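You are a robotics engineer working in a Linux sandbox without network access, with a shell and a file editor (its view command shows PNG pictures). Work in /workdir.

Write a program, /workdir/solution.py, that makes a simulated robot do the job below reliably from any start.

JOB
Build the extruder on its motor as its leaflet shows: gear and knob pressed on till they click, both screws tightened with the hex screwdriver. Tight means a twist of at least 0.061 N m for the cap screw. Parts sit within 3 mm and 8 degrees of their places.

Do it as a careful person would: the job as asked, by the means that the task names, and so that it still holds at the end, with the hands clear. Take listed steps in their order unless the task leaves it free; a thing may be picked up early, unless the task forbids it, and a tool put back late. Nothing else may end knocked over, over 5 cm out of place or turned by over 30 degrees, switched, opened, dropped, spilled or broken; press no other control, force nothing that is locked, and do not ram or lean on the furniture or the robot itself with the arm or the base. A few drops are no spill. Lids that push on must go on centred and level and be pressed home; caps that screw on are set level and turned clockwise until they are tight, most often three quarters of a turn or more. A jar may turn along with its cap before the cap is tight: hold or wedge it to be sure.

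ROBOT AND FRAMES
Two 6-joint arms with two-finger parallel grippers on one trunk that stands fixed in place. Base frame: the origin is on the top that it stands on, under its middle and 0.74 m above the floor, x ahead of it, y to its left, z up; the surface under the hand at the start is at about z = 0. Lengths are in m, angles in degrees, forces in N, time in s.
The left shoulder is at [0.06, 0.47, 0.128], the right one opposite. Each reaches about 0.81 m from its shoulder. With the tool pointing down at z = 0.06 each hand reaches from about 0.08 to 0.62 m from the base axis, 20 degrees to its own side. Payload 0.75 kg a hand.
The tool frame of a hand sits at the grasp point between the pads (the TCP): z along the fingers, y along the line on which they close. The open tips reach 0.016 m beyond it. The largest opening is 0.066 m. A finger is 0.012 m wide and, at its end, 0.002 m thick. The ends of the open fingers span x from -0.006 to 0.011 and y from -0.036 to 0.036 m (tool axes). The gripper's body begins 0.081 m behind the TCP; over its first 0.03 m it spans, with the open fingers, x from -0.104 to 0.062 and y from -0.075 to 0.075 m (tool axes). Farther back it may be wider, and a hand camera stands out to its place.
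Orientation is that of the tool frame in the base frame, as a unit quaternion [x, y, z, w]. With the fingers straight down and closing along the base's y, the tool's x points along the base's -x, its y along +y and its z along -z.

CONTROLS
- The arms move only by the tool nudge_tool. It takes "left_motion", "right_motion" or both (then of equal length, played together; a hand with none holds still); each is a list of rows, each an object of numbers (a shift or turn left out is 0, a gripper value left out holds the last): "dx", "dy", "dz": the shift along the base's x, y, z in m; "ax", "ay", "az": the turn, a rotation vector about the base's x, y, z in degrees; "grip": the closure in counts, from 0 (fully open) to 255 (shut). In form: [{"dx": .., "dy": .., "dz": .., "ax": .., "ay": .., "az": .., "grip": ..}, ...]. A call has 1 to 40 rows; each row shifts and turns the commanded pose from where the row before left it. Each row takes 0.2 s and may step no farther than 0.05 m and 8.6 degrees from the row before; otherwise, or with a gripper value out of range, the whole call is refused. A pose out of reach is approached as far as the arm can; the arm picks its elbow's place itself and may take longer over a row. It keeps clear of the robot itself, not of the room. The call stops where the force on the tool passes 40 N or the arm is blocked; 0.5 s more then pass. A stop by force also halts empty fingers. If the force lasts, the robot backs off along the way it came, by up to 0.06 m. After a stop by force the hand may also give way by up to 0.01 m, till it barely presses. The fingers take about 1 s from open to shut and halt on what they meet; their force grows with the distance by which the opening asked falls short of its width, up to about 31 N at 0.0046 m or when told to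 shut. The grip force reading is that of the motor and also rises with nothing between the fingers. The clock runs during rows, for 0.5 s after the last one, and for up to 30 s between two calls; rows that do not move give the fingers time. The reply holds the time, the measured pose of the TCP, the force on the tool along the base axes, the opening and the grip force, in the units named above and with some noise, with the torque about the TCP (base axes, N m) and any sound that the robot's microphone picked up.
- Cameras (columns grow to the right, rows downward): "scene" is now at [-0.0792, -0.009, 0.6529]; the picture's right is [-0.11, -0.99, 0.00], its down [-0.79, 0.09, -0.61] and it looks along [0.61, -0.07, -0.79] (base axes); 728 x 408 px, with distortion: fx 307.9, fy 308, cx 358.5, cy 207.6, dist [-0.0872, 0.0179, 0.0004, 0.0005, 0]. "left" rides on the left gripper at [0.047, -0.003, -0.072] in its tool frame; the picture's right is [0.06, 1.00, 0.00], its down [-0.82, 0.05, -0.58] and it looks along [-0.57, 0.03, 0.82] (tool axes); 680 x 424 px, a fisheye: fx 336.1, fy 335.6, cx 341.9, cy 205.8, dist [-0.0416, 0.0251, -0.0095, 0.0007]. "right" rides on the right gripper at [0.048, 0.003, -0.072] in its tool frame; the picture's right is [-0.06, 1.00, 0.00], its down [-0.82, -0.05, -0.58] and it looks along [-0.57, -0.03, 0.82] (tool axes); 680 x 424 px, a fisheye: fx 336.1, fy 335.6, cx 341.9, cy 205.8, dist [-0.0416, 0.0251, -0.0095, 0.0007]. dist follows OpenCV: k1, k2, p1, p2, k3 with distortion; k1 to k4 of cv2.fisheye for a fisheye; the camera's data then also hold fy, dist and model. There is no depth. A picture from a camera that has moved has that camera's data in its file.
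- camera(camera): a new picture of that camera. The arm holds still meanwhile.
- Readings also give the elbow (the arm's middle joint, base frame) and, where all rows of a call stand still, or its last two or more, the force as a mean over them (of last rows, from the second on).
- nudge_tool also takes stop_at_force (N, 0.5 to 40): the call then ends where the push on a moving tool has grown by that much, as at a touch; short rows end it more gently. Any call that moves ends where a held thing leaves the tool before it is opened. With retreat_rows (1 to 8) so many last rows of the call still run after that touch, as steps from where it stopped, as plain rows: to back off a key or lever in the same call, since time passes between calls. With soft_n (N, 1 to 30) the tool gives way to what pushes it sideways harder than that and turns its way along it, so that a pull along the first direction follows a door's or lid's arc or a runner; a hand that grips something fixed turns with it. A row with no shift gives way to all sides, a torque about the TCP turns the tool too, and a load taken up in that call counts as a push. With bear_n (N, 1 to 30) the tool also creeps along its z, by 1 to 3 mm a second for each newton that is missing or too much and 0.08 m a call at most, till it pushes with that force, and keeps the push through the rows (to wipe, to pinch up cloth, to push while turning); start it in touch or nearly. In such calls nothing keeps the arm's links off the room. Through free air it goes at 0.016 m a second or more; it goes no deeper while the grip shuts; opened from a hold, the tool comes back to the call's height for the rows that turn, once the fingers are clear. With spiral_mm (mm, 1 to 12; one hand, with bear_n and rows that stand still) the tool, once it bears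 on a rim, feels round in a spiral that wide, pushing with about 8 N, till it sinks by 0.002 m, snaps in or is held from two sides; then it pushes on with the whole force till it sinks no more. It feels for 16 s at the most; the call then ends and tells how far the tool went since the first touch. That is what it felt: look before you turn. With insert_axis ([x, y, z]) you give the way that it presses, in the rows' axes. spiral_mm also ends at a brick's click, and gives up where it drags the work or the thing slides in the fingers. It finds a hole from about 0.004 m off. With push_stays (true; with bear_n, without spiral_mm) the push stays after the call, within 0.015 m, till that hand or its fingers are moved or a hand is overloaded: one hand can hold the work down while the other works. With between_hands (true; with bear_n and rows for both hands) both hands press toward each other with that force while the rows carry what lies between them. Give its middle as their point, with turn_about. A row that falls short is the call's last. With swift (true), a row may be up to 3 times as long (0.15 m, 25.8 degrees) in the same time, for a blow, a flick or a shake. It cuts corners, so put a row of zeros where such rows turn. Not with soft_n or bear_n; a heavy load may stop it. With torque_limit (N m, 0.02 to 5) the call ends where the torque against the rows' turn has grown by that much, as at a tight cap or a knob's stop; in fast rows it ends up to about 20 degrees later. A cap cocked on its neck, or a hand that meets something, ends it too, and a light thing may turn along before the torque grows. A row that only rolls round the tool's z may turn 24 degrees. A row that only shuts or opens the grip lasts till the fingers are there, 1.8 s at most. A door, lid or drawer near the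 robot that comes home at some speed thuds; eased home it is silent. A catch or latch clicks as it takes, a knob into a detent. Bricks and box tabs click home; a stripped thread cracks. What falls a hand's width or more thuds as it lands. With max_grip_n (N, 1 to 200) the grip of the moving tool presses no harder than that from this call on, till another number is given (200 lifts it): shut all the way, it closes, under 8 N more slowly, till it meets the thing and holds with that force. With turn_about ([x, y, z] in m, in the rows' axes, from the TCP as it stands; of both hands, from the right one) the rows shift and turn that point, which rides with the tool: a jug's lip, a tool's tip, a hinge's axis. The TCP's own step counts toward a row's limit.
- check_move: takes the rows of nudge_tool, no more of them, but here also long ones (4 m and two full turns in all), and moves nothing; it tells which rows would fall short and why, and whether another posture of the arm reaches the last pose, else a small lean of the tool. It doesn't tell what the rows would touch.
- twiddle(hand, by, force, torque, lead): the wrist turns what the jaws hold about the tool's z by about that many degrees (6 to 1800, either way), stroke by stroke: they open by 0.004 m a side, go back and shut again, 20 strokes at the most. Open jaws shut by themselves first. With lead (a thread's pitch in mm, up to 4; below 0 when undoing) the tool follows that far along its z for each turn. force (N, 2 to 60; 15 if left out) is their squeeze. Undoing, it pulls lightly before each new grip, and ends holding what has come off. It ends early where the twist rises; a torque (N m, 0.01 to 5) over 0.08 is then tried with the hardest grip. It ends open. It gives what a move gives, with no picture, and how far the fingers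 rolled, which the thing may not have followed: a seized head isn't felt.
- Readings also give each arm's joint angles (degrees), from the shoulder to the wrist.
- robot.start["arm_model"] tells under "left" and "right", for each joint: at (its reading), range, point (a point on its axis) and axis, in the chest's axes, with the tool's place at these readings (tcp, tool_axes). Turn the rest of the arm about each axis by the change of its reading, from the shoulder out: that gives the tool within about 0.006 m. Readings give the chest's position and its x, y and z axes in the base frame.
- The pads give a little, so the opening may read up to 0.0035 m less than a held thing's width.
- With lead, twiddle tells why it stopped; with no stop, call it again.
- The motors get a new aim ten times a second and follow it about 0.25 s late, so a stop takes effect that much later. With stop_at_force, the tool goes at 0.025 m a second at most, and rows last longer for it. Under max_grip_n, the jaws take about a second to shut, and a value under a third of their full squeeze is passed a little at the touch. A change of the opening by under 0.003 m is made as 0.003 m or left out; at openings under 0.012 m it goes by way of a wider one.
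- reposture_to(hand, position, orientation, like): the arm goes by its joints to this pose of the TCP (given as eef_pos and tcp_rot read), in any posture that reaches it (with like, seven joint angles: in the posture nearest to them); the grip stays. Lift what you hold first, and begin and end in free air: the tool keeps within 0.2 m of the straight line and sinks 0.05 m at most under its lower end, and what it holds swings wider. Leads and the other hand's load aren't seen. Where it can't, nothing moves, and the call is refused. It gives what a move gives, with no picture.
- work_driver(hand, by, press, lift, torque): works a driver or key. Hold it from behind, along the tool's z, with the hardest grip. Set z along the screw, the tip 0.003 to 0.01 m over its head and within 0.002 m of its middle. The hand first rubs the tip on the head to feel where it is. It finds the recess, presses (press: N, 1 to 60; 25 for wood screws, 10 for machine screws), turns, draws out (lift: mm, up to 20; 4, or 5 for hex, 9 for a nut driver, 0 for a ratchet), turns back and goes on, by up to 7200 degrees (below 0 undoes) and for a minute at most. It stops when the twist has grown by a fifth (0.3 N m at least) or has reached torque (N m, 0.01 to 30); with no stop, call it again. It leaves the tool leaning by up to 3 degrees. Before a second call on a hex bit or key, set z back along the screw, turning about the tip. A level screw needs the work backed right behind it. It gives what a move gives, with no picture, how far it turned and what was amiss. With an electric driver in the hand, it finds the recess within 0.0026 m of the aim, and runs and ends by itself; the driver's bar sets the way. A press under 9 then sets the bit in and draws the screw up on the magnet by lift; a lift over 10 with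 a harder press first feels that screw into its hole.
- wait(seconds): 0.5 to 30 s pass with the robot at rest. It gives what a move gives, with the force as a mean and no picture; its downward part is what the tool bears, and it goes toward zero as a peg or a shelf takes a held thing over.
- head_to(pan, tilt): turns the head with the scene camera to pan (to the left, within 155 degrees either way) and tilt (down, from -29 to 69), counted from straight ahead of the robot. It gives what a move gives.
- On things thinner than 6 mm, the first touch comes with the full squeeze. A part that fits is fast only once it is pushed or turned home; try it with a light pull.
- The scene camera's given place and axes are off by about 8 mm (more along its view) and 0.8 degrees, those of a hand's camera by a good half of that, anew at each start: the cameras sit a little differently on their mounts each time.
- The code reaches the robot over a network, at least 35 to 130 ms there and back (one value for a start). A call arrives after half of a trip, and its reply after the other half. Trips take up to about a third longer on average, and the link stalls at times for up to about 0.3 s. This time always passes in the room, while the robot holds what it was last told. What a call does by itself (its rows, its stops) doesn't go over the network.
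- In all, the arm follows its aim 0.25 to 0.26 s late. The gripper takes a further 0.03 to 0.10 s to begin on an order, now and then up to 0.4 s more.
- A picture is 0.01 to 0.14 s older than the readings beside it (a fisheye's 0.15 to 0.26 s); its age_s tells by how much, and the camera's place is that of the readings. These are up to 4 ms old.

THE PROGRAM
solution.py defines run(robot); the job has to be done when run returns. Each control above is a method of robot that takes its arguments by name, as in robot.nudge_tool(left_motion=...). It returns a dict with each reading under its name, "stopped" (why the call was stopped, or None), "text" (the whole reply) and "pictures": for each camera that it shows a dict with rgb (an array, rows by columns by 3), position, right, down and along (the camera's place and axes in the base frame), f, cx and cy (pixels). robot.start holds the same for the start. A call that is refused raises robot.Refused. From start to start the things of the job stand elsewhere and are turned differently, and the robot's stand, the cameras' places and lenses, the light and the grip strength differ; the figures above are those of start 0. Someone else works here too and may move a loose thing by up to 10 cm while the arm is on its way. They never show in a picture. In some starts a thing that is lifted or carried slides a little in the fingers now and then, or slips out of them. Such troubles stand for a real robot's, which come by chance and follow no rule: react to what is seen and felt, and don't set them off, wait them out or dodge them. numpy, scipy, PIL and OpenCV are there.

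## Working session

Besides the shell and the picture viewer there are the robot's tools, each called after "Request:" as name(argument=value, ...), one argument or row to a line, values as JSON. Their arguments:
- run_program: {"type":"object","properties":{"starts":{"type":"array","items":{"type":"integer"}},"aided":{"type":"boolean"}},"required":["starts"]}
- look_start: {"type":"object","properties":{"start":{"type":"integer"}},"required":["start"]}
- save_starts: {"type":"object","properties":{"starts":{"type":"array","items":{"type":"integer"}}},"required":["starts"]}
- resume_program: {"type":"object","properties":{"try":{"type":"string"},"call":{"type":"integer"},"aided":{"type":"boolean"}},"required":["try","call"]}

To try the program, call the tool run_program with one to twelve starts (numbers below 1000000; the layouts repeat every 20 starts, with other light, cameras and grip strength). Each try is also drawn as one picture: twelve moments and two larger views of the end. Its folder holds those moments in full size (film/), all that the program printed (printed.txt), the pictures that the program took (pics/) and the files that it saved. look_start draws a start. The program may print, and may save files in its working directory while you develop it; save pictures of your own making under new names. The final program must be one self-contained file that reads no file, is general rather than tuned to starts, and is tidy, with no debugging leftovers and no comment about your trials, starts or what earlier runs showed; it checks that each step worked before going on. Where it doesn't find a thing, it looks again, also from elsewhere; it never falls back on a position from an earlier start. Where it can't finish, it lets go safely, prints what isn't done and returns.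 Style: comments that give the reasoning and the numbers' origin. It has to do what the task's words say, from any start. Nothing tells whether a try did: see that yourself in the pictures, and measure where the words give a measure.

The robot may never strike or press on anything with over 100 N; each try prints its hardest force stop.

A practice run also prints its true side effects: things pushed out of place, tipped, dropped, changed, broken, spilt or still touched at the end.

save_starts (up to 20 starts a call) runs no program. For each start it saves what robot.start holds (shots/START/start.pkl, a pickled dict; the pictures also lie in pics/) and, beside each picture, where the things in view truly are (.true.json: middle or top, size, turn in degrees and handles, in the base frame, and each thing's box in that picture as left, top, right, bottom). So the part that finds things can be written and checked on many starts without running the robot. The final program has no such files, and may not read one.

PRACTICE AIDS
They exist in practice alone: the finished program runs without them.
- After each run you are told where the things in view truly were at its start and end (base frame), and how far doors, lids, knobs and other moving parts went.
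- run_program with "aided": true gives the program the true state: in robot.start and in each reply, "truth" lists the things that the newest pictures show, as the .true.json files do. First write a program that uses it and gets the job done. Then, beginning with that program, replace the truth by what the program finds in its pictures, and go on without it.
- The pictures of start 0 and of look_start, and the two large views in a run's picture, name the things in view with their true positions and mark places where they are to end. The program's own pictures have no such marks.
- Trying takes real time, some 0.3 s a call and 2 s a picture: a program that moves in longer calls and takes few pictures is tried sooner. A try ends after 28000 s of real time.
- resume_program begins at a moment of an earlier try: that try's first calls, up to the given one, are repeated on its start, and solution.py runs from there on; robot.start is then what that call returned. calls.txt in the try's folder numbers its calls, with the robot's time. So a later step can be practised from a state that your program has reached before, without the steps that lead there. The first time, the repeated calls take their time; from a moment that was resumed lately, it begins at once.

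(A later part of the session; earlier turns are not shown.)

```bash
cd /workdir; cat src/70_handle.py
```

```text
# ---------------------------------------------------------------------------------------------
# Taking parts and putting them in
# ---------------------------------------------------------------------------------------------

# A way to hold a part: the fingertips' pose in the part's frame, how far they reach past the point
# that they pinch, and the part's width there.
Hold = namedtuple('Hold', 'cost arm tips depth width')
FREE_SPOTS = list(product((170, 220, 270), range(-160, 161, 40)))      # near the middle, where both arms work well
# Where to try a part that sticks, across and along the closing line. Across it the camera can't well
# tell a part that lies aside from one that lies deeper in the fingers.
PROBES = ((0, 0), (0, 0), (0.8, 0), (-0.8, 0), (0, 0), (0, 0.7), (0, -0.7), (1.5, 0), (-1.5, 0), (0, 0))


def cheapest(options):
    return min(options, key=lambda option: option[0])


class Handler(Kit):
    def carrier(self, part):
        return next((arm for arm in self.arms if arm.load is part), None)

    def jostle(self):
        """After a touch the seated parts may lie anywhere in their play."""
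        for part in self.things:
            if part.seated:
                part.fade(0.6, part.play)

    # Planning

    def awkward(self, arm, tips, width, but=(), rise=40.0, slack=0.0):
        """The cost of having the fingers there at that opening, and of coming down from so much higher."""
        cost = max(strain(arm.hand, raised(tips, z) @ inverse(TIPS)) for z in (0, rise))
        if cost == np.inf:
            return cost
        points = moved(tips, hand_points(min(width, OPEN)))
        # The fingertips are placed within a millimetre or two, the hand's body less well.
        margins = 0.04 * length(points - tips[:3, 3])
        gap, room = self.clearance(points, but, margins) + slack, self.room(points, margins)
        if gap < -0.5 or (points[:, 2] - margins).min() < 0.5:
            return np.inf
        # The head's picture tells only roughly what else is in the way, so that rules nothing out.
        return cost + 6 / (gap + 1) ** 2 + 40 / (max(room, 0) + 4) ** 2 + max(-room, 0) / 2 + (tilt_of(tips @ DOWN) / 28) ** 2

    def putting(self, part, hold):
        """The cost of putting the part in with this hold, and the pose that suits the hold best. Once the
        part is in the hand, the fingers may brush past things."""
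        return cheapest((self.awkward(hold.arm, raised(part.base.at @ goal, part.drop) @ hold.tips, hold.width + 3, [part],
                                      part.entry + 15, 0.7 * (hold.arm.load is part)), goal) for goal in part.goals())

    def holds(self, part):
        """The ways to hold the part, each with the cost of putting it in so. Putting asks for more
        precision than taking, and counts for more."""
        holds = []
        for arm, (rank, (point, depth, yaw, width)), lean in product(self.arms, enumerate(part.holds), range(-48, 49, 12)):
            for flip in (0, 180)[:1 + (part.period == 360)]:
                hold = Hold(0.0, arm, hand_pose(point, yaw + flip, lean) @ pose((0, 0, depth)), depth, width)
                # Leant that way, the camera looks down the screw and its head hides its shank.
                blind = part.shape is SCREW and -40 < lean < 0
                holds.append(hold._replace(cost=1.7 * self.putting(part, hold)[0] + 0.7 * rank + 5 * blind))
        return sorted(holds, key=lambda hold: hold.cost)

    def taking(self, part, holds, at):
        """The best of these holds on the part if it lies at that pose. Fingers that would touch the
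        table may take it a little higher up."""
        best = holds[0]._replace(cost=np.inf)
        for hold, turned in product(holds, part.turns()):
            if hold.cost < best.cost:
                tips = at @ turned @ hold.tips
                lift = max(0.0, 1.2 - moved(tips, both_sides(FINGER_POINTS, hold.width + 12))[..., 2].min())
                cost = hold.cost + lift / 2 + self.awkward(hold.arm, raised(tips, lift), hold.width + 12, [part]) if lift < 5 else np.inf
                if cost < best.cost:
                    best = hold._replace(cost=cost, tips=inverse(at) @ raised(tips, lift))
        return best

    @staticmethod
    def present_hold(arm):
        return Hold(0.0, arm, inverse(arm.load.at) @ arm.tips.at, 0.0, arm.held)

    # Taking

    def fetch(self, part):
        """Finds the part and takes it in a hold that serves to put it in. If there is no good one where
        it lies, it is first moved to a better place on the table."""
        for last in (False, True):
            self.find(part)
            holds = self.holds(part)
            direct = self.taking(part, holds, part.at)
            note('PLAN', part.name, direct.arm.hand, direct.cost, 'best put', holds[0].cost, 'lean', tilt_of(direct.tips @ DOWN))
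            if holds[0].cost == np.inf:
                raise Setback(f'there is no room to put the {part.name} in')
            if direct.cost < np.inf and (last or part.parent or direct.cost < holds[0].cost + 7):
                return self.take(part, direct)
            anyhow = self.taking(part, [hold._replace(cost=0.0) for hold in holds], part.at)
            self.set_down(self.take(part, anyhow), holds)
        raise Setback(f'no hold serves for the {part.name}')

    def take(self, part, hold):
        """Comes down on the part in stages, looking again at each, and lifts it."""
        if hold.cost == np.inf:
            raise Setback(f'the fingers cannot get at the {part.name}')
        arm, sockets = hold.arm, [self.holder] * (part.parent is self.holder)
        goal = lambda height: raised(part.at @ hold.tips, height)
        top = moved(part.at, part.shape.corners)[:, 2].max() - goal(0)[2, 3] + 7
        self.travel(arm, arm.tips, goal(top + 25), alone=not self.carrier(part))
        arm.open_to(min(hold.width + 12, OPEN))
        for near in (False, True):
            if near:
                arm.move(arm.tips, goal(top + 3))
                arm.settle(arm.tips, goal(top), 1.0)
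            if part not in self.observe(arm, sockets + [part]):
                raise Setback(f'the {part.name} is not where it was')
        if top > 28:
            arm.move(arm.tips, goal(15))
        for gain in (0.7, 0.5, 0.5, 0.4):
            miss = arm.stroke(arm.tips, goal(0), min(top + 4, 15))
            if np.all(np.abs(twist_of(inverse(goal(0)) @ arm.tips.at)[:3]) < (1.3, 1.6, 1.0)):
                break
            arm.lead = arm.lead + gain * miss
        self.observe(arm, [part])
        self.grasp(part, hold)
        arm.rise(50 if sockets else 25)
        self.observe(arm, [])
        note('held', twist_of(arm.grip.local), arm.width)
        return arm

    def grasp(self, part, hold):
        """Shuts the fingers, which stand round the part. A hand that held it before lets go."""
        arm, giver = hold.arm, self.carrier(part)
        off = twist_of(inverse(part.at @ hold.tips) @ arm.tips.at)
        arm.open_to(0)
        note('took', part.name, off, 'width', arm.width)
        # The pads give by up to 3.5 mm.
        if not -4 < arm.width - hold.width < 2:
            arm.open_to(min(hold.width + 12, OPEN))
            raise Setback(f'the fingers shut to {arm.width:.1f} mm on the {part.name}')
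        if giver:
            giver.load = None
            giver.open_to(hold.width + 14)
        # The squeeze centres the part and sets it square to the pads.
        pinch = pose((0, 0, -hold.depth))
        arm.grip.put(arm.tips, pinch, (0.6, 0.25, 0.5, 0.5, 1.2, 0.5))
        part.put(arm.grip, inverse(hold.tips @ twist(off * (1, 0, 1, 0, 1, 0)) @ pinch), np.zeros(6))
        arm.load, arm.held, part.merit, part.seated = part, hold.width, np.inf, False

    # Putting down

    def lower(self, arm, frame, level):
        """Goes straight down in short steps till the frame is at that level or meets something, which
        shows as lag and a growing push. Gives how far above the level it ended."""
        aimed, push = frame.at[2, 3], 0.0
        while frame.at[2, 3] > level + 0.6 and aimed > level - 3:
            step = min(3.2, max(aimed - level, 1.5))
            push, aimed = 0.8 * push + arm.sink(frame, step), aimed - step
            if push > 4 and frame.at[2, 3] - aimed > 1.5 or frame.at[2, 3] - aimed > 6:
                break
        note('  lower', frame.at[2, 3] - level, 'lag', frame.at[2, 3] - aimed, 'push', push)
        return frame.at[2, 3] - level

    def let_go(self, arm, wider):
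        top = moved(arm.load.at, arm.load.shape.corners)[:, 2].max()
        arm.load = None
        arm.open_to(min(arm.held + wider, OPEN))
        arm.rise(max(35, top + 15 - arm.tips.at[2, 3]))
        arm.open_to(OPEN)

    def set_down(self, arm, holds=()):
        """Puts the part in the fingers on a free spot of the table, where these holds can take it again."""
        part, hold = arm.load, self.present_hold(arm)
        gaps = [min(self.clearance(points), self.room(points)) for points in np.array([[(*spot, 5.0)] for spot in FREE_SPOTS])]
        spots = [FREE_SPOTS[i] for i in np.argsort(-np.minimum(gaps, 50) + 0.05 * length(np.array(FREE_SPOTS) - (190, 0)))[:3]]
        options = []
        for spot, yaw, rest in product(spots, range(0, 360, 30), part.rests):
            at = part.lying(spot, yaw, rest)
            # If the hand is in the way, the part has to fall the last bit; a screw can't stand at all.
            cost, fall = cheapest((self.awkward(arm, raised(at, fall) @ hold.tips, hold.width + 8, [part]) + fall, fall) for fall in (0, 6, 15, 30))
            options.append((cost + 8 * (any(rest) != (part.shape in (SCREW, DRIVER))), raised(at, fall), at))
        options = sorted(options, key=lambda option: option[0])[:24]
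        _, goal, _ = cheapest((cost + (min(self.taking(part, holds[:8], at).cost, 50) if holds else 0), goal, at) for cost, goal, at in options)
        self.travel(arm, part, raised(goal, 30))
        self.observe(arm, [])
        arm.move(part, raised(goal, 10))
        self.lower(arm, part, goal[2, 3])
        self.let_go(arm, 8)
        part.forget()
        part.known = self.inspect(part, moved(goal, part.shape.middle)[:2])

    def insert(self, arm):
        """Lines the part up just over its pin or hole and lowers it. Where it sticks it is raised a
        little, measured and lined up anew, and from the third time on a little to one side or another."""
        part = arm.load
        marks = [self.holder] if part is self.driver else self.marks()
        cost, goal = self.putting(part, self.present_hold(arm))
        if cost == np.inf:
            self.set_down(arm)
            raise Setback(f'the {part.name} has turned too far in the fingers')
        seat = lambda height: raised(part.base.at @ goal, height)
        high = max(part.entry + 15, (SHAFT + 8 - seat(0)[2, 3]) * (part is not self.driver))
        self.travel(arm, part, seat(high))
        arm.grip.loosen((0.3, 0.05, 0.3, 0.1, 0.7, 0.1))
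        if marks[0] not in self.observe(arm, marks) and part.shape.radius > 30:
            # A broad part hides the motor, which is then seen past its side.
            arm.move(part, min((pose(side * arm.tips.at[:3, 1]) @ part.at for side in (60, -60)),
                               key=lambda at: stretch(arm.hand, at @ inverse(part.at) @ arm.tips.at)))
            self.observe(arm, marks)
            arm.move(part, seat(high))
        self.check_hold(arm, seat(0))
        arm.move(part, seat(part.entry + 8))
        arm.settle(part, seat(part.entry + 2.5), 1.0)
        hover = part.entry + 2.5
        for count, probe in enumerate(PROBES):
            self.observe(arm, marks)
            self.check_hold(arm, seat(0))
            note('grip', twist_of(arm.grip.local), 'doubt', np.sqrt(np.diag(self.world.doubt(part, part.base))))
            aside = upright(0, 0, 0, yaw_of(arm.tips.at @ DOWN))[:3, :2] @ probe
            arm.settle(part, pose(aside) @ seat(hover), 0.35 if part.shape is SCREW else 0.6, 8 if hover > part.entry else 5)
            left = self.slide_in(arm, seat)
            note('lowered', twist_of(inverse(seat(0)) @ part.at))
            self.jostle()
            if left < min(4.0, (part.entry - part.drop) / 3.5):
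                break
            deep = part.drop + left < part.entry - 7 and count % 3 != 2 and part.shape is not SCREW
            hover = part.drop + left + 2.5 if deep else part.entry + 2.5
            arm.rise(seat(hover + 2)[2, 3] - part.at[2, 3], 4)
            arm.grip.loosen((0.15, 0.03, 0.15, 0.1, 4.0 if part.shape is SCREW else 2.0, 0.1))
            arm.stroke(part, seat(hover), 5)
        else:
            raise Setback(f'the {part.name} does not go in')
        self.let_go(arm, 3)
        self.check_seat(arm, part, raised(goal, part.proud), marks)

    def check_seat(self, arm, part, goal, marks):
        """A seated part is measured within a millimetre of its place. One that has stuck on the way is
        sought there, so that it can be taken again."""
        part.put(part.base, goal, np.add(part.play, (0, 0, 0.85, 0, 0, 0)))
        part.seated = part is not self.driver
        seen = part in self.observe(arm, marks + [part]) or self.confirm(part)
        off = (part.local - goal)[:3, 3]
        note('placed', part.name, twist_of(inverse(goal) @ part.local), seen)
        if not seen or length(off[:2]) > 1.3 or off[2] > 1.6:
            part.put(part.base, raised(goal, part.entry / 3), (3, 3, part.entry / 3, 5, 5, 2 * part.play[5]))
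            part.seated = False
            raise Setback(f'the {part.name} is not in its place')

    def check_hold(self, arm, goal):
        """A part that has swung round in the fingers needs a new plan."""
        if length(twist_of(inverse(goal) @ arm.load.at)[3:]) > 9:
            raise Setback(f'the {arm.load.name} has turned in the fingers')

    def slide_in(self, arm, seat):
        """Lowers the part in the fingers. Gives how far above its drop height it stuck. A screw that
        misses its hole gives way in the fingers with hardly a push, so it is looked at on the way."""
        part = arm.load
        if part.shape is SCREW:
            if self.lower(arm, part, seat(part.entry - 4)[2, 3]) > 2.2 or not self.in_hole(self.look(arm), seat(part.entry)[:3, 3]):
                return part.entry - part.drop
        return self.lower(arm, part, seat(part.drop)[2, 3])

    @staticmethod
    def in_hole(view, mouth):
        """Whether a screw's dark shank hides the white cover just behind that hole, but not just before it."""
        front = 4.1 * unit((view.camera.at[:3, 3] - mouth) * (1, 1, 0))
        points = mouth + np.array([-front, front])[:, None] + np.outer((-0.25, 0, 0.25), np.cross(front, (0, 0, 1)))
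        pixels = np.float32(view.project(moved(inverse(view.camera.at), points)))
        behind, before = cv2.remap(view.tint(), pixels, None, cv2.INTER_LINEAR)[..., 2].mean(1)
        note('  in hole?', behind, before)
        return behind < -0.5 < before

    def install(self, part):
        self.insert(self.carrier(part) or self.fetch(part))
```

```bash
cd /workdir; cat src/80_build.py
```

```text
# ---------------------------------------------------------------------------------------------
# The job
# ---------------------------------------------------------------------------------------------

DEEP, SHALLOW, SIDE = 89.0, 119.0, 85.0      # where the hands pinch the driver's handle, from its tip
RECESS, PITCH, TRAVEL = 2.4, 0.68, 4.2      # how deep the bit sinks into a head, the thread's pitch, a screw's way down
# The wrist's stroke: five faces of the hexagon and its backlash, so that the bit fits again after turning back.
FIRST_ROLL, LAST_ROLL = -145.0, 163.0
TIGHT = 0.14      # N m: the 0.061 asked for, the wrist's friction of 0.02, and a margin for the reading's noise


class Builder(Handler):
    # Pressing and lining up

    def reach_for(self, point, yaws, width, depth=0.0):
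        """Brings the best suited hand over that point. Gives the arm and its fingertips' pose in the motor's frame."""
        cost, arm, tips = cheapest((self.awkward(arm, raised(self.motor.at @ tips, 4), width) + (lean / 13) ** 2, arm, tips)
                                   for arm, yaw, lean in product(self.arms, yaws, (0, 12, -12, 24, -24))
                                   for tips in [hand_pose(point, yaw, lean) @ pose((0, 0, depth))])
        if cost == np.inf:
            raise Setback('neither hand can get at the motor')
        self.travel(arm, arm.tips, raised(self.motor.at @ tips, 45))
        return arm, tips

    def press(self, part):
        """Pushes on the part's top with the fingertips either side of the shaft, till it clicks."""
        arm, tips = self.reach_for((0, 0, part.seat[2, 3] + part.shape.corners[:, 2].max()), range(0, 360, 15), 11.5)
        for force in (22, 26, 30):
            arm.open_to(OPEN)
            self.observe(arm, self.marks() + [part])
            note('before press', twist_of(part.local))
            arm.open_to(11.5)
            arm.settle(arm.tips, raised(self.motor.at @ tips, 22), 0.8)
            arm.heard.clear()
            self.lower(arm, arm.tips, (self.motor.at @ tips)[2, 3] + 1)
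            arm.read(self.robot.nudge_tool(**{arm.hand + '_motion': [{}] * 8}, bear_n=force, insert_axis=[0, 0, -1]))
            note('pressed', force, twist_of(inverse(self.motor.at @ tips) @ arm.tips.at), arm.force, arm.heard)
            arm.back_off(45)
            self.jostle()
            if any(word in sound for sound in map(str, arm.heard) for word in ('snap', 'click')):
                part.put(part.base, part.seat, part.play)
                return
        raise Setback(f'the {part.name} does not click')

    def squeeze(self, parts, point, yaw, width, good):
        """Shuts the fingers on the parts, centred on where they belong, till they are seen to lie well."""
        arm, tips = self.reach_for(point, (yaw, yaw + 180), width + 30, 5)
        arm.open_to(min(width + 30, OPEN))
        for count in range(4):
            seen = self.observe(arm, self.marks())
            note('squeeze?', [twist_of(p.local)[[0, 1, 5]] for p in parts], [p.name for p in seen])
            if count and good():
                return
            arm.move(arm.tips, raised(self.motor.at @ tips, 20))
            arm.settle(arm.tips, raised(self.motor.at @ tips, 17), 1.0)
            arm.move(arm.tips, self.motor.at @ tips, 4)
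            arm.settle(arm.tips, self.motor.at @ tips, 0.45, 5)
            arm.open_to(width - 2.5)
            note('squeezed', arm.width, twist_of(inverse(self.motor.at @ tips) @ arm.tips.at))
            arm.open_to(min(width + 30, OPEN))
            arm.rise(45)
            for part in parts:
                part.put(part.base, part.seat, part.play)
        raise Setback(f'the {parts[-1].name} does not stay straight')

    def straighten_lever(self, within):
        good = lambda: abs(yaw_of(self.lever.local) - yaw_of(self.lever.seat)) < within
        if not good():
            self.squeeze([self.lever], moved(self.lever.seat, (0, 59, 10)), 90, 11.9, good)

    def square_up(self):
        """Body and cover are equally wide, so one squeeze across both lines up their screw holes, which
        are 0.75 mm wider all round than the screws."""
        holes = np.array([(-HOLE, HOLE, 0), (-HOLE, -HOLE, 0)])
        parts = [self.body, self.cover]
        self.squeeze(parts, (-14, 0, WALL - 3), 0, 58.8, lambda: max(length((moved(part.local, holes) - holes)[:, :2]).max() for part in parts) < 0.8)

    # The screwdriver

    @staticmethod
    def axial(arm, height):
        """A hold on two flats of the driver's handle that has its shank on the wrist's axis."""
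        return Hold(0.0, arm, hand_pose((0, 0, height), 90, 0) @ arm.tips.local, TIPS[2, 3], 23.7)

    @staticmethod
    def sideways(arm):
        """Holds low on the handle, with the camera on top, which leave the rest to a hand from above."""
        return [Hold(0.0, arm, hand_pose((0, 0, SIDE), 90, lean) @ pose((0, 0, 12)), 12.0, 23.7) for lean in (-71, -75)]

    def working(self, hold, screw):
        """The cost of working on the screw with this hold, and the driver's pose on it."""
        away = screw.at[:3, 3] - SHOULDERS[hold.arm.hand]
        at = upright(*moved(screw.at, (0, 0, 35)), np.degrees(np.arctan2(away[1], away[0])) - yaw_of(hold.tips @ DOWN))
        return strain(hold.arm.hand, at @ hold.tips @ inverse(TIPS)), at

    def hand_over(self, side, upper):
        """Passes the driver between these two holds, low over a free spot. The hand at the side comes
        first and stands still; the upper one does the lining up, and leaves first."""
        driver, down = self.driver, upper.arm.load is not None
        beside = cKDTree(moved(side.tips, hand_points(side.width + 14)))
        gap = lambda tips: min(beside.query(moved(raised(tips, z), hand_points(upper.width + 14)))[0].min() for z in (0, 10, 20))
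        options = []
        for tips in [upper.tips] if down else sorted((turned @ upper.tips for turned in driver.turns()), key=gap)[-2:]:
            for spot, height, yaw in product(FREE_SPOTS, (20, 60, 100), range(0, 360, 20)):
                at = upright(*spot, height, yaw)
                # Each wrist keeps to its own side of the driver.
                if -(at @ side.tips)[1, 2] * np.sign(SHOULDERS[side.arm.hand][1]) > 0.5:
                    options.append((strain(side.arm.hand, at @ side.tips @ inverse(TIPS)) + strain(upper.arm.hand, at @ tips @ inverse(TIPS)), at, tips))
        cost, at, tips = cheapest((self.awkward(side.arm, at @ side.tips, OPEN, [driver]) + self.awkward(upper.arm, at @ tips, OPEN, [driver], 80), at, tips)
                                  for _, at, tips in sorted(options, key=lambda option: option[0])[:200])
        if cost == np.inf:
            raise Setback('there is no room to pass the driver from hand to hand')
        note('MEET', cost, gap(tips), twist_of(at), yaw_of(at @ side.tips @ DOWN), yaw_of(at @ tips @ DOWN))
        self.travel(side.arm, side.arm.tips, at @ side.tips)
        side.arm.tool.loosen((1.5, 1.5, 1.5, 2, 2, 2))      # the arm wasn't measured in postures like this one
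        if down:
            goal = lambda height: raised(side.arm.tips.at @ inverse(side.tips), height)
            side.arm.open_to(OPEN)
            self.travel(upper.arm, driver, goal(SIDE + 25), alone=False)
            for height in (45, 0, 0):
                self.observe(upper.arm, [])
                upper.arm.move(driver, goal(height + 5))
                upper.arm.settle(driver, goal(height), 1.2)
                if driver not in self.observe(side.arm, [driver]) and height == 0:
                    raise Setback('the driver is not between the fingers')
            self.grasp(driver, side)
            upper.arm.rise(70)
        else:
            self.observe(side.arm, [])
            self.take(driver, upper._replace(tips=tips))
            upper.arm.rise(SIDE)
            upper.arm.grip.loosen((0, 0, 3, 0, 0, 0))      # from above, the handle's height is hard to judge
        self.park(upper.arm)

    def off_axis(self, arm):
        """How far the driver's tip lies from the axis about which the wrist turns it."""
        return length((inverse(arm.tool.at) @ self.driver.at)[:2, 3])

    def wield(self, screw):
        """Gets the driver straight into a hand that can work on the screw. If that hand can't reach
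        the holder, the other one hands it over."""
        driver, arm = self.driver, self.carrier(self.driver)
        if arm and self.off_axis(arm) < 3 and self.working(self.present_hold(arm), screw)[0] < np.inf:
            return arm
        self.stow()
        self.find(driver)
        holds = [self.axial(arm, DEEP) for arm in self.arms]
        direct = self.taking(driver, [hold._replace(cost=self.working(hold, screw)[0]) for hold in holds], driver.at)
        note('WIELD', direct.cost, direct.arm.hand)
        if direct.cost < np.inf:
            return self.take(driver, direct)
        cost, upper = cheapest((self.working(hold, screw)[0], hold) for hold in (self.axial(arm, SHALLOW) for arm in self.arms))
        if cost == np.inf:
            raise Unfinished('the screw is out of reach for the driver')
        helper = next(arm for arm in self.arms if arm is not upper.arm)
        self.take(driver, self.taking(driver, self.sideways(helper), driver.at))
        self.hand_over(self.present_hold(helper), upper)
        return upper.arm

    def stow(self):
        """Stands the driver in its holder again."""
        arm = self.carrier(self.driver)
        if arm and self.putting(self.driver, self.present_hold(arm))[0] == np.inf:
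            helper = next(other for other in self.arms if other is not arm)
            side = self.taking(self.driver, self.sideways(helper), self.holder.at @ self.driver.seat)
            self.hand_over(side, self.present_hold(arm))
            arm = helper
        if arm:
            self.insert(arm)

    def tighten(self, screw):
        """Drives the screw stroke by stroke: the wrist turns back with the bit clear of the head, sets it
        in and turns it as far as it can. So the bit can be lined up by sight for each stroke."""
        arm, driver, misses = self.wield(screw), self.driver, 0
        self.travel(arm, driver, raised(self.working(self.present_hold(arm), screw)[1], 25))
        arm.anchor()
        arm.roll(FIRST_ROLL - arm.command[5])
        self.observe(arm, self.marks() + [screw])
        datum = self.touch_cover(arm, screw)
        for _ in range(40):
            arm.grip.loosen((0.2, 0.03, 0.2, 0.1, 1.0, 0.1))
            if driver not in self.observe(arm, self.marks() + [screw]) or self.off_axis(arm) > 5:
                raise Setback('the driver has turned in the fingers')
            self.learn_height(arm, datum)
            aside = 0.7 * arm.tool.at[:3, :2] @ PROBES[misses % len(PROBES)]
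            arm.settle(driver, upright(*moved(screw.at, (0, 0, 36.8)) + aside, yaw_of(driver.at)), 0.45, 5)
            # A command 8 mm below the head presses with some 10 N.
            arm.sink(driver, self.bit_from(screw)[2] + 8)
            before = screw.local[2, 3]
            tight = self.drive(arm, screw)
            misses += screw.local[2, 3] == before
            note('stroke', _, 'miss', misses, 'axis', self.off_axis(arm), 'bit', self.bit_from(screw), 'z', screw.local[2, 3] - PLATE)
            arm.rise(15 + 25 * tight, 5)
            if tight:
                return
            arm.roll(FIRST_ROLL - arm.command[5])
        raise Setback('the screw does not get tight')

    def touch_cover(self, arm, screw):
        """Sets the bit on the cover beside the screw. Gives the reading of the tool's height at which
        the bit would be on the table."""
        spot = moved(self.motor.at, (-HOLE, 0.5 * screw.seat[1, 3], LID + 8))
        arm.move(self.driver, upright(*spot + (0, 0, 10), yaw_of(self.driver.at)))
        arm.settle(self.driver, upright(*spot, yaw_of(self.driver.at)), 2.0)
        arm.sink(self.driver, 16)
        datum = tool_at(arm.hand, arm.joints)[2, 3] - LID
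        note('  touched', self.driver.at[2, 3] - LID, arm.force)
        arm.grip.loosen((0, 0, 3, 0, 0, 0))
        self.learn_height(arm, datum)
        arm.rise(23, 5)
        return datum

    def learn_height(self, arm, datum):
        """The joints tell the bit's height to 0.2 mm, far better than the camera that looks down along it."""
        at = inverse(self.motor.at) @ self.driver.at
        at[2, 3] = tool_at(arm.hand, arm.joints)[2, 3] - datum
        self.world.learn(self.driver, self.motor, Fit(at, information=np.diag([0, 0, 0.2 ** -2, 0, 0, 0])), 0.0)

    def bit_from(self, screw):
        """Where the driver's tip is from the middle of the screw's head."""
        return self.driver.at[:3, 3] - moved(screw.at, (0, 0, 35))

    def feel_for_recess(self, arm, screw):
        """Turns the bit on the head and keeps it over the middle, till it has dropped in."""
        shifted = np.zeros(2)
        while self.bit_from(screw)[2] > -0.55 * RECESS:
            if arm.command[5] > LAST_ROLL - 40 or length(self.bit_from(screw)[:2]) > 3.2:
                return False
            shift = np.clip(shifted - 0.6 * self.bit_from(screw)[:2], -2, 2) - shifted
            arm.send([arm.command + arm.sideways(self.driver, shift) + (0, 0, 0, 0, 0, 20)], torque_limit=0.08)
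            shifted += shift
            note('  feel', self.bit_from(screw), arm.torque)
        return length(self.bit_from(screw)[:2]) < 3.2

    def drive(self, arm, screw):
        """One stroke, from the bit's landing on the head to the end of the wrist's range. Gives whether
        the screw is tight."""
        start, sunk, tight = arm.joints[5], 0.0, False
        try:
            if not self.feel_for_recess(arm, screw):
                return False
            start, sunk = arm.joints[5], self.bit_from(screw)[2] + RECESS
            # With the wrist's axis over the screw, a driver that has turned between the pads comes straight again.
            axis = moved(arm.tool.at, (0, 0, (inverse(arm.tool.at) @ self.driver.at)[2, 3])) - screw.at[:3, 3]
            note('  in at', start, self.bit_from(screw), 'axis', axis[:2])
            if length(axis[:2]) > 1.5:
                arm.send([arm.command + arm.sideways(self.driver, -0.7 * axis[:2])])
            arm.roll(LAST_ROLL - arm.command[5], 12, torque_limit=0.06)
        except Setback as stop:
            if 'torque' not in str(stop):
                raise
            # The twist grows by 0.0065 N m a degree once the head is down.
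            while not tight and arm.command[5] < LAST_ROLL:
                arm.roll(5, 2.6)
                tight = arm.torque > TIGHT - 0.03 and arm.mean_torque() > TIGHT
                note('  twist', arm.joints[5], arm.torque, tight)
            # It would hold the bit fast in the recess.
            arm.roll(-4)
        height = screw.local[2, 3] + sunk / 2 - PITCH * (arm.joints[5] - start) / 360
        screw.put(self.motor, pose((*screw.seat[:2, 3], np.clip(height, PLATE - TRAVEL - 0.5, PLATE))), (0.15, 0.15, 0.4, 0.2, 0.2, 0))
        if tight and self.driver.at[2, 3] + RECESS > PLATE + 35 - TRAVEL / 2:
            raise Setback('the screw binds before its head is down')
        return tight

    # The whole

    def steps(self):
        """In the leaflet's order. The spring, the bearing and the cover only fit if the lever lies straight."""
        steps = [('find the motor', self.survey)]
        put = lambda part: [(f'put in the {part.name}', partial(self.install, part))]
        straight = lambda within: [('straighten the lever', partial(self.straighten_lever, within))]
        press = lambda part: [(f'press the {part.name} on', partial(self.press, part))]
        steps += put(self.body) + put(self.bush) + put(self.lever) + straight(2.2) + put(self.spring) + straight(2.2)
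        steps += put(self.gear) + press(self.gear) + straight(2.2) + put(self.bearing) + straight(2.2) + put(self.cover)
        steps += [('line up the screw holes', self.square_up)] + put(self.screws[0]) + put(self.screws[1])
        steps += [('tighten a screw', partial(self.tighten, screw)) for screw in self.screws] + [('put the driver back', self.stow)]
        return steps + put(self.knob) + press(self.knob) + straight(4.5)

    def recover(self):
        """Gets the hands up and clear, the higher one first."""
        for arm in sorted(self.arms, key=lambda arm: -arm.chain.at[2, 3]):
            if arm.tips.at[2, 3] < 240:
                arm.rise(60)

    def attempt(self, name, step):
        for count in range(8):
            try:
                if count:
                    self.recover()
                return step()
            except (Setback, self.robot.Refused) as setback:
                print(f'Trying again to {name}: {setback}')
                note('SETBACK', name, setback)
        raise Unfinished(f'could not {name}')

    def withdraw(self):
        """Puts down what the hands hold, and parks them."""
        for arm in self.arms:
            for step in (self.stow if arm.load is self.driver else None, partial(self.set_down, arm)):
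                with suppress(Setback, self.robot.Refused):
                    if step and arm.load:
                        step()
        for arm in self.arms:
            with suppress(Setback, self.robot.Refused):
                self.park(arm)


def run(robot):
    builder = Builder(robot)
    steps = builder.steps()
    try:
        while steps:
            builder.attempt(*steps[0])
            steps.pop(0)
        print('The extruder is built.')
    except Unfinished as reason:
        print(f'Giving up: {reason}. Not done: {", ".join(name for name, _ in steps)}.')
    builder.withdraw()
```

```bash
cd /workdir; cat src/65_kit.py
```

```text
# ---------------------------------------------------------------------------------------------
# The kit, and finding its things
# ---------------------------------------------------------------------------------------------

class Part(Thing):
    """A loose part. Its seat is a pose in its base's frame; it meets its pin or hole at the entry
    height over that, and is let go at the drop height. Seated, it can turn by the swing. A hold is
    the point between the pads, how far the fingertips reach past it, the yaw of the closing line
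    and the part's width there. The rests are the turns by which it may lie tipped on the table."""

    def __init__(self, cell, name, shape, colour, least, period, base, seat, entry, holds, drop=0.0, proud=0.0, swing=0.0, rests=()):
        super().__init__(cell, name, shape, colour, least, period)
        self.base, self.seat, self.entry, self.holds, self.drop, self.proud = base, seat, entry, holds, drop, proud
        self.play, self.rests = (0.4, 0.4, 0.15, 0.2, 0.2, swing), [(0, 0, 0), *rests]

    def turns(self):
        """The turns that leave it looking the same."""
        return [upright(0, 0, 0, yaw) for yaw in range(0, 360, self.period)]

    def goals(self):
        """The poses in its base's frame that it may end in. The spring may also go in rolled about its
        own axis; the driver goes back facing as it did."""
        rolls = (0, -8, -14) if self.shape is SPRING else (0,)
        turns = [np.eye(4)] if self.shape is DRIVER else self.turns()
        return [self.seat @ pose(rotation=turn((roll, 0, 0))) @ each for roll in rolls for each in turns]


class Kit(Cell):
    def __init__(self, robot):
        super().__init__(robot)
        self.motor = motor = Thing(self, 'motor', MOTOR, GREY, 0.5)
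        self.holder = Thing(self, 'holder', HOLDER, GREY, 0.4)
        side = [(0, 90, 0)]
        self.driver = Part(self, 'driver', DRIVER, YELLOW, 0.33, 60, self.holder, pose((0, 0, 4.6)), 38.5, [], drop=6, rests=[(87, 0, 0)])
        self.driver.play = (0.5, 0.5, 0.3, 2, 2, 8)      # it leans in its wide hole
        self.body = body = Part(self, 'body', BODY, RED, 0.45, 360, motor, pose((0, 0, PLATE)), SHAFT - PLATE,
                                [((-23.3, 0, 14), 8, 0, 58.8), ((-23.3, -17, 15), 6, 90, 12.3)], swing=1.2)
        self.bush = Part(self, 'bush', BUSH, YELLOW, 0.4, ROUND, motor, pose((HOLE, -HOLE, FLOOR)), PIN - FLOOR, [((0, 0, 11), 6, 0, 11.2)], rests=side)
        self.lever = lever = Part(self, 'lever', LEVER, BLUE, 0.42, 360, motor, upright(HOLE, -HOLE, FLOOR, 0.5), 16.1,
                                  [((0, 0, 10), 2.6, 90, 18.2), ((0, 42, 8), 4, 90, 11.9)], swing=2.5)
        self.spring = Part(self, 'spring', SPRING, YELLOW, 0.28, 180, body, pose((4.8, 21.3, 11.1)), 11.7, [((0, 0, 0), 2, 0, 11.0)], drop=2.5, swing=2.0)
        self.gear = Part(self, 'gear', GEAR, YELLOW, 0.28, ROUND, motor, pose((0, 0, FLOOR + 1.4)), SHAFT - FLOOR - 1.4, [((0, 0, 11), 3.5, 0, 18.2)], drop=2, proud=2.5, rests=side)
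        self.bearing = Part(self, 'bearing', BEARING, GREY, 0.48, ROUND, lever, pose((-23.5, 2.6, 6.3)), 9.1, [((0, 0, 5), 2.3, 0, 22.4)], drop=3.7)
        self.cover = Part(self, 'cover', COVER, WHITE, 0.5, 360, motor, pose((0, 0, WALL)), SHAFT - WALL,
                          [((16.9, 9, 10.5), 4, 0, 29.5), ((16.9, 14, 10.5), 4, 90, 5.9)], swing=1.2)
        self.screws = [Part(self, 'screw', SCREW, BLACK, 0.3, ROUND, motor, pose((-HOLE, y, PLATE)), LID - PLATE,
                            [((0, 0, 33), 4.5, 0, 7.7)], drop=3, rests=[(0, 93, 0)]) for y in (-HOLE, HOLE)]
        self.knob = Part(self, 'knob', KNOB, GREEN, 0.3, ROUND, motor, pose((0, 0, LID + 2.2)), SHAFT - LID - 2.2, [((0, 0, 10), 3, 0, 27.0)], drop=1, proud=1.7, rests=side)
        self.inspected = []      # spots, each with the part found there or None

    def marks(self):
        """What shows best where the assembly is."""
        return [self.motor] + [part for part in (self.cover, self.body, self.lever) if part.seated]

    # The fixed things

    def find_fixture(self, thing):
        """Tries the dark blobs in the head's picture till one has the thing's edges. The right one
        scores about 0.8, the others and the wrong way round under 0.6."""
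        view, leads = self.scene, []
        for spot in Chart(view, self.known()).spots(thing):
            for yaw in range(0, 360, 90):
                thing.lay(spot, 10, yaw, 22)
                fit = self.search(view, thing)
                # The driver's yellow handle stands at one end of its holder.
                handle = view.silhouette(DRIVER, fit.at) > 0
                extra = likeness(view.tint()[handle], YELLOW).mean() if thing is self.holder and handle.any() else 0.0
                leads.append((fit.score + 0.2 * extra, fit.at))
            if max(lead[0] for lead in leads) > 0.7:
                break
        merit, at = max(leads, key=lambda lead: lead[0], default=(0, None))
        note('fixture', thing.name, np.sort([lead[0] for lead in leads])[::-1][:6], len(leads))
        if merit < 0.58:
            raise Setback(f'the {thing.name} is not in sight')
        at = self.eye.at @ at
        thing.lay(moved(at, thing.shape.middle)[:2], 12, yaw_of(at), 3)
        thing.known = True

    def survey(self):
        """Finds motor and holder, and lets each hand measure itself against the motor."""
        for thing in self.things:
            thing.forget()
        self.look_down()
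        self.find_fixture(self.motor)
        self.find_fixture(self.holder)
        self.driver.put(self.holder, self.driver.seat, np.add(self.driver.play, (0, 0, 0, 0, 0, 7)))
        for screw, y in zip(self.screws, SOCKETS):
            screw.put(self.holder, pose((0, y, 4)), (0.3, 0.3, 0.2, 1, 1, 0))
        for thing in (self.driver, *self.screws):
            thing.known = True
        self.map_obstacles()
        for arm in self.arms[::-1]:
            self.calibrate(arm)
        for thing in (self.motor, self.holder):
            fit = self.search(self.scene, thing)
            if fit.score > 0.3:
                self.world.learn(thing, self.eye, fit, 0.02)
        note('eye', twist_of(self.eye.local), 'motor', twist_of(self.motor.at), 'holder', twist_of(self.holder.at))

    def calibrate(self, arm):
        """Looks at the motor from several sides, which shows how the joints and the camera's mount err."""
        seen, marks = 0, np.zeros(2)
        for distance, yaw, lean in ((155, 0, 0), (125, -90, 0), (125, 90, 0), (115, 0, 35)):
            if not self.viewpoint(moved(self.motor.at, (0, 0, 45)), distance, yaw, lean, [arm]):
                continue
            view = arm.picture()
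            at = inverse(arm.camera.at) @ arm.tips.at
            starts = [pose(depth * unit(at[:3, 3])) @ at for depth in (0, -4, 4, -8, 8)]
            fit = view.find(finger_edges(arm.width), starts, np.linalg.inv(self.world.doubt(arm.tips, arm.camera) + 0.04 * np.eye(6)), 40)
            note('   fingers', fit.score)
            if fit.score > 0.75:
                self.world.learn(arm.tips, arm.camera, fit)
            arm.mask_fingers(view)
            if self.measure(view, self.motor):
                seen, at = seen + 1, inverse(arm.camera.at) @ self.motor.at
                ends = [view.find(MOTOR_MARKS, [at @ upright(0, 0, 0, yaw)], 25 * np.eye(6), 0).score for yaw in (0, 180)]
                note('   ends', ends)
                if ends[1] > ends[0] + 0.15:
                    self.motor.turn_by(upright(0, 0, 0, 180))
        if seen < 2:
            raise Setback(f'the {arm.hand} hand could not make out the motor')

    # The loose parts

    def overviews(self):
        """Pictures to seek a part in: the head's, then the hands' from behind the motor and the holder,
        which hide some of the table from the head, and from all over the work area."""
        for _ in range(2):
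            self.look_down()
            self.map_obstacles()
            yield self.scene
        hidden = [(*(1.2 * moved(thing.at, thing.shape.middle)[:2]), 0) for thing in (self.motor, self.holder)]
        for point in hidden + [(x, y, 0) for y in (0, -160, 160, -320, 320) for x in (170, 300, 430)]:
            arm = self.viewpoint(point, 150, lean=-10)
            if arm:
                yield self.look(arm)

    def confirm(self, part):
        """Whether the part is where it is thought to be, from one of several sides."""
        around = [self.holder] if part.parent is self.holder else self.marks() if part.parent else []
        for yaw in (0, 80, -80):
            arm = self.viewpoint(moved(part.at, part.shape.middle), 70 + part.shape.radius, yaw, lean=10)
            if arm and part in self.observe(arm, [thing for thing in around if thing is not part] + [part]):
                return True
        return False

    def find(self, part):
        if not (part.known and part.parent and self.confirm(part)):
            last_spot = part.known and moved(part.at, part.shape.middle)[:2]
            part.forget()
            part.known = last_spot is not False and self.inspect(part, last_spot)
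            if not part.known:
                self.locate(part)

    def locate(self, part):
        """Visits the likely spots till the part is found at one."""
        visited = []
        for view in self.overviews():
            def order(spot):
                found = [what for where, what in self.inspected if length(where - spot) < 12]
                return 1 if not found else 0 if found[-1] is part else 2
            for spot in sorted(Chart(view, self.known()).spots(part), key=order)[:5]:
                if sum(length(spot - other) < 20 for other in visited) < 1 + (view is not self.scene):
                    visited.append(spot)
                    if self.inspect(part, spot):
                        part.known = True
                        self.map_obstacles()
                        return
        raise Unfinished(f'the {part.name} is nowhere to be seen')

    def inspect(self, part, spot):
        """Takes a close look at a spot. What lies there is the part if it fits, and no other loose part
        of its colour fills the blob better."""
        arm = self.viewpoint((*spot, 5), 85, lean=-10)
        if not arm:
            return False
        view = self.look(arm)
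        spots = sorted(Chart(view, self.known()).spots(part), key=lambda other: length(other - spot))
        if not spots or length(spots[0] - spot) > 110:
            return False
        like, leads = likeness(view.tint(), part.colour) * view.free, []
        rivals = [other for other in self.things if other.colour is part.colour and not other.known and other.shape is not part.shape]
        for tipped in (False, True):
            for each in [part] + rivals:
                for rest in each.rests[1:] if tipped else each.rests[:1]:
                    each.lay(spots[0], 2 + each.shape.radius / 10, rest=rest)
                    fit = self.search(view, each, self.paint(view, each))
                    # Blur spreads a colour by up to two pixels either way.
                    taken, blob = view.silhouette(each.shape, fit.at), like > 0
                    core, rim, around = (grow(taken, np.ones((size, size), np.uint8)) > 0 for grow, size in ((cv2.erode, 3), (cv2.dilate, 5), (cv2.dilate, 17)))
                    filled = np.sum(blob & core) / max(1, np.sum(core & (view.free > 0) | blob & around & ~rim))
                    note('   lead', each.name, rest, fit.score, filled)
                    if fit.score >= each.least and (filled > 0.62 or each.colour is GREY):
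                        leads.append((filled + 0.3 * fit.score, each, rest, fit))
            if leads and max(lead[0] for lead in leads) > 0.95 or leads and part.colour is not YELLOW:
                break
        _, found, rest, fit = max(leads, key=lambda lead: lead[0], default=(0, None, None, None))
        self.inspected.append((spots[0], found))
        if found is not part:
            return False
        at = view.camera.at @ fit.at
        part.lay(moved(at, part.shape.middle)[:2], 5, yaw_of(at @ pose(rotation=turn(rest).T)), 4, rest)
        return self.learn(view, part, self.search(view, part, self.paint(view, part)))
```

```bash
cd /workdir; cat src/60_cell.py
```

```text
# ---------------------------------------------------------------------------------------------
# The work place: looking at things and getting about between them
# ---------------------------------------------------------------------------------------------

ROUND = 15      # a round part looks the same at any yaw; holds on it are tried in these steps
SLIDE = (2.0, 0.1, 2.0, 0.3, 8.0, 0.3)      # how a part may slide between the pads,
SWING = (6.0, 0.3, 6.0, 0.5, 38.0, 0.5)     # and how at the worst


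class Thing(Frame):
    """Something on the table, which looks the same after each period of yaw. A fit must score the
    least to count, which is about two thirds of what the thing scores in a close picture."""

    def __init__(self, cell, name, shape, colour, least, period=360):
        super().__init__(cell.world, None, np.eye(4), np.zeros(6))
        self.name, self.shape, self.colour, self.least, self.period = name, shape, colour, least, period
        self.known, self.seated, self.merit = False, False, np.inf
        cell.things.append(self)

    def lying(self, spot, yaw, rest):
        """Its pose on the table with its middle over the spot, tipped by the rest's turn."""
        tipped = upright(0, 0, 0, yaw) @ pose(rotation=turn(rest))
        low = 0.0 if not np.any(rest) and self.shape is not SPRING else moved(tipped, self.shape.corners)[:, 2].min()
        return pose((*(spot - moved(tipped, self.shape.middle)[:2]), -low)) @ tipped

    def lay(self, spot, spread, yaw=0.0, yaw_spread=90.0, rest=(0, 0, 0)):
        """Supposes it to lie so."""
        self.put(None, self.lying(spot, yaw, rest), np.zeros(6))
        slopes = carried(pose(self.shape.middle, self.local[:3, :3].T))
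        level = (0.5, 3.0, 3.0) if np.any(rest) else (0.05, 0.1, 0.1)
        self.world.cov[self.slot, self.slot] = slopes @ np.diag(np.square([spread, spread, *level, yaw_spread])) @ slopes.T

    def forget(self):
        self.put(None, np.eye(4), np.zeros(6))
        self.known = self.seated = False


def hand_pose(point, yaw, lean):
    """Fingers down, then leant towards the hand's camera, which at yaw 0 is on the side of -x."""
    return upright(*point, yaw) @ pose(rotation=turn((0, -lean, 0))) @ DOWN


def spaced(extent, step):
    """Values a step apart that come within half a step of anything up to that extent from zero."""
    count = int(round(extent / step))
    return np.arange(-count, count + 1) * step


class Cell:
    def __init__(self, robot):
        self.robot, self.world, self.things = robot, World(), []
        self.arms = [Arm(robot, self.world, hand) for hand in ('right', 'left')]
        self.head = Frame(self.world, None, np.eye(4), np.zeros(6))
        self.eye = Frame(self.world, self.head, np.eye(4), (6, 6, 9, 0.7, 0.7, 0.7))
        self.scene = self.distances = None

    def known(self):
        """The things whose places are known, but for those in a hand."""
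        return [thing for thing in self.things if thing.known and all(thing is not arm.load for arm in self.arms)]

    # Looking

    def look(self, arm):
        view = arm.picture()
        arm.mask_fingers(view)
        return view

    def look_down(self):
        """A picture of the whole work area from the head, with the arms out of the way."""
        for arm in self.arms:
            self.park(arm)
        self.robot.head_to(pan=0, tilt=66)
        self.robot.wait(seconds=0.5)
        self.scene = View(self.robot.camera(camera='scene')['pictures']['scene'], self.eye)
        self.head.local = self.scene.told

    def map_obstacles(self):
        self.distances = Chart(self.scene, self.known()).distances()

    def paint(self, view, thing):
        """The thing's colour in the picture, scaled so that it sums to 1 over a silhouette full of it."""
        at, like = inverse(view.camera.at) @ thing.at, likeness(view.tint(), thing.colour)
        if thing.shape is SCREW:
            # Dark patches that are wider than a screw say nothing for it or against it.
            size = int(10 * view.focal[0] / length(moved(at, SCREW.middle))) | 1
            like[cv2.morphologyEx(np.uint8(like > -0.5), cv2.MORPH_OPEN, np.ones((size, size), np.uint8)) > 0] = 0
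        return like * view.free / np.float32(max(np.sum(view.silhouette(thing.shape, at) & view.free), 30))

    def search(self, view, thing, paint=None, screens=()):
        """Fits the thing to the picture, trying as widely as its pose is in doubt."""
        into = inverse(view.camera.at)
        expected, shape = into @ thing.at, thing.shape
        sight = unit(moved(expected, shape.middle))
        others = [(other.shape, into @ other.at) for other in self.things if other.known and other is not thing
                  and length(np.cross(moved(into @ other.at, other.shape.middle), sight)) < other.shape.radius + shape.radius]
        others += [(screen, into @ at) for screen, at in screens]
        points, pixels, _, _ = view.outline(shape, expected, others)
        if len(points) < 8:
            return Fit(expected)
        middle = points.mean(0)
        sight, about = moved(expected, middle), carried(pose(-middle))
        doubt = self.world.doubt(thing, view.camera) + 0.04 * np.eye(6)
        centred, along = about @ doubt @ about.T, unit(sight) @ expected[:3, :3]
        deep = np.sqrt(along @ centred[:3, :3] @ along)
        reach = 2.5 * view.focal[0] / length(sight) * np.sqrt(np.trace(centred[:3, :3]) - deep ** 2)
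        spin = np.diag([1.0, 1.0, float(thing.period > ROUND)])
        variances, axes = np.linalg.eigh(spin @ doubt[3:, 3:] @ spin)
        changed = lambda change: expected @ pose(middle) @ twist(change) @ pose(-middle)

        def tries(way, extent):
            # The fit pulls in from some 3 pixels off, so the starts lie 6 pixels apart.
            shift = view.project(moved(changed(way), points)) - pixels
            return np.outer(spaced(extent, 6 / length(shift - shift.mean(0)).max()), way)

        ways = [tries(np.r_[0, 0, 0, axis], min(2 * np.sqrt(abs(variance)), thing.period / 2 if abs(axis[2]) > 0.9 else 180))
                for variance, axis in zip(variances, axes.T)] + [tries(np.r_[along, 0, 0, 0], 2 * deep)]
        starts = [changed(sum(changes)) for changes in product(*ways)]
        return view.find(shape, starts, np.linalg.inv(doubt), reach, others, paint)

    def learn(self, view, thing, fit):
        """Takes in the fit if the picture bears it out."""
        if fit.score < thing.least or fit.count < 25:
            return False
        # Bevels and blur make a thing look some 0.25 mm thicker or thinner, and so nearer or farther.
        self.world.learn(thing, view.camera, fit, max(0.003, 0.25 / thing.shape.thickness))
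        return True

    def measure(self, view, thing):
        """Learns the thing's pose from the picture. A seated part that isn't where it was may have been
        turned on its pin, and is sought more widely."""
        fit = self.search(view, thing, None if thing.seated or thing.colour is GREY else self.paint(view, thing))
        if thing.seated and fit.score < thing.least and fit.count >= 25:
            before = self.world.cov.copy()
            thing.loosen(np.multiply(thing.play, (1.5, 1.5, 1, 1, 1, 5)))
            fit = self.search(view, thing)
            if fit.score < thing.least + 0.1:
                self.world.cov = before
                return False
        return self.learn(view, thing, fit)

    def measure_load(self, view, arm):
        """Learns how the part lies in the fingers. If it fits worse than it did, and much better in
        another pose, it has slid. Bare metal mirrors what is round it, so its colour doesn't count."""
        part, screens = arm.load, [(finger_solids(arm.held + 2.5), arm.tips.at)]
        paint = None if part.colour in (YELLOW, GREY) else 0.4 * self.paint(view, part)
        view = view.unmasked()
        fit = self.search(view, part, paint, screens)
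        for wider in (SLIDE, SWING if part.shape is not DRIVER else SLIDE, SLIDE):
            if fit.score >= part.least and fit.merit() > part.merit - 0.1:
                break
            before = self.world.cov.copy()
            arm.grip.loosen(wider)
            other, self.world.cov = self.search(view, part, paint, screens), before
            if other.merit() > fit.merit() + (0.2 if wider is SWING else 0.1):
                fit, was = other, arm.grip.local
                arm.grip.local = inverse(arm.tips.at) @ view.camera.at @ fit.at @ inverse(part.local)
                note('SLID', part.name, twist_of(inverse(was) @ arm.grip.local), fit.score)
                arm.grip.loosen(SLIDE)
        part.merit = fit.merit()
        return self.learn(view, part, fit)

    def observe(self, arm, things):
        """Takes a picture and learns from it about these things and the one in the fingers. Gives
        those that it bore out."""
        view = self.look(arm)
        seen = [arm.load] if arm.load and self.measure_load(view, arm) else []
        return seen + [thing for thing in things if thing is not arm.load and self.measure(view, thing)]

    # Keeping clear

    def clearance(self, points, but=(), margins=0.0):
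        """How near the points, less their margins, come to any known thing."""
        nearest, margins = 50.0, np.broadcast_to(margins, len(points))
        for thing in self.known():
            if thing not in but:
                local = moved(inverse(thing.at), points)
                near = length(local - thing.shape.middle) - margins < thing.shape.radius + nearest
                if near.any():
                    nearest = min(nearest, (thing.shape.distance(local[near]) - margins[near]).min())
        return nearest

    def room(self, points, margins=0.0):
        """How near they come to whatever else the head's last picture showed."""
        if self.distances is None:
            return 50.0
        cells = np.clip(np.round((points - CELLS[0, 0])[:, :2] / CELL), 0, np.array(CELLS.shape[:2]) - 1).astype(int)
        return (np.maximum(self.distances[tuple(cells.T)], points[:, 2:] - LEVELS).min(1) - margins).min()

    def viewpoint(self, point, distance, yaw=0.0, lean=0.0, arms=None):
        """Brings a hand to a free pose, so far from the point, in which its camera sees the point past
        the fingertips. The yaw wished for counts from the direction in which the arm reaches."""
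        options = []
        for arm in arms or self.arms:
            sight = unit(-(inverse(arm.tips.at) @ arm.camera.at)[:3, 3])
            away = np.asarray(point) - SHOULDERS[arm.hand]
            for more_yaw, other_lean, farther in product(range(-180, 180, 20), range(-20, 70, 10), (0, 50)):
                tips = hand_pose(point, np.degrees(np.arctan2(away[1], away[0])) + yaw + more_yaw, other_lean) @ pose(-(distance + farther) * sight)
                options.append((strain(arm.hand, tips @ inverse(TIPS)) + (more_yaw / 60) ** 2 + ((other_lean - lean) / 20) ** 2
                                + farther / 15 + length(away) / 200, arm, tips))
        for cost, arm, tips in sorted(options, key=lambda option: option[0]):
            points = moved(tips, hand_points(OPEN))
            if cost < np.inf and min(self.clearance(points), self.room(points), points[:, 2].min()) > 22:
                self.travel(arm, arm.tips, tips)
                arm.open_to(OPEN)
                return arm
        return None

    def travel(self, arm, frame, goal, lowest=45.0, alone=True):
        """Up, across and down again, and no higher than it takes to clear everything, so that
        nothing could fall far. The other arm gets out of the way first."""
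        for other in self.arms * alone:
            if other is not arm:
                self.park(other)
        start, points = frame.at, moved(inverse(arm.chain.at) @ arm.tips.at, hand_points(arm.width)[::3])
        if arm.load:
            points = np.r_[points, moved(inverse(arm.chain.at) @ arm.load.at, arm.load.shape.corners)]
        other = cKDTree(np.concatenate([moved(other.tips.at, hand_points(other.width)) for other in self.arms if other is not arm]))
        for height in np.arange(min(start[2, 3], goal[2, 3], 320), 330, 15):
            ends = [raised(at, max(0.0, height - at[2, 3])) for at in (start, goal)]
            first, last = (arm.joints_at(frame, at) for at in ends)
            gap = twist_of(inverse(ends[0]) @ ends[1])
            across = [first + s * (last - first) for s in eased(max(length(gap[:3]) / 28, np.abs(last - first).max() / 7))]
            swept = [moved(tool_at(arm.hand, joints + arm.chain.errors(joints)), points) for joints in [first] + across]
            if min(at[:, 2].min() for at in swept) > lowest and all(self.clearance(at) > 14 and self.room(at) > 8 and other.query(at)[0].min() > 25 for at in swept):
                break
        up, down = (arm.line(frame, a, b, 20) if length((a - b)[:3, 3]) > 1 else [] for a, b in ((start, ends[0]), (ends[1], goal)))
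        arm.lead = np.zeros(6)
        arm.follow(up + across + down)
        arm.recall()

    def park(self, arm):
        """High up at its own side, out of the other arm's way and the head's sight."""
        goal = hand_pose((200, np.sign(SHOULDERS[arm.hand][1]) * 330, 290), 0, 0)
        if length((goal - arm.tips.at)[:3, 3]) > 40:
            self.travel(arm, arm.tips, goal, lowest=100, alone=False)
```

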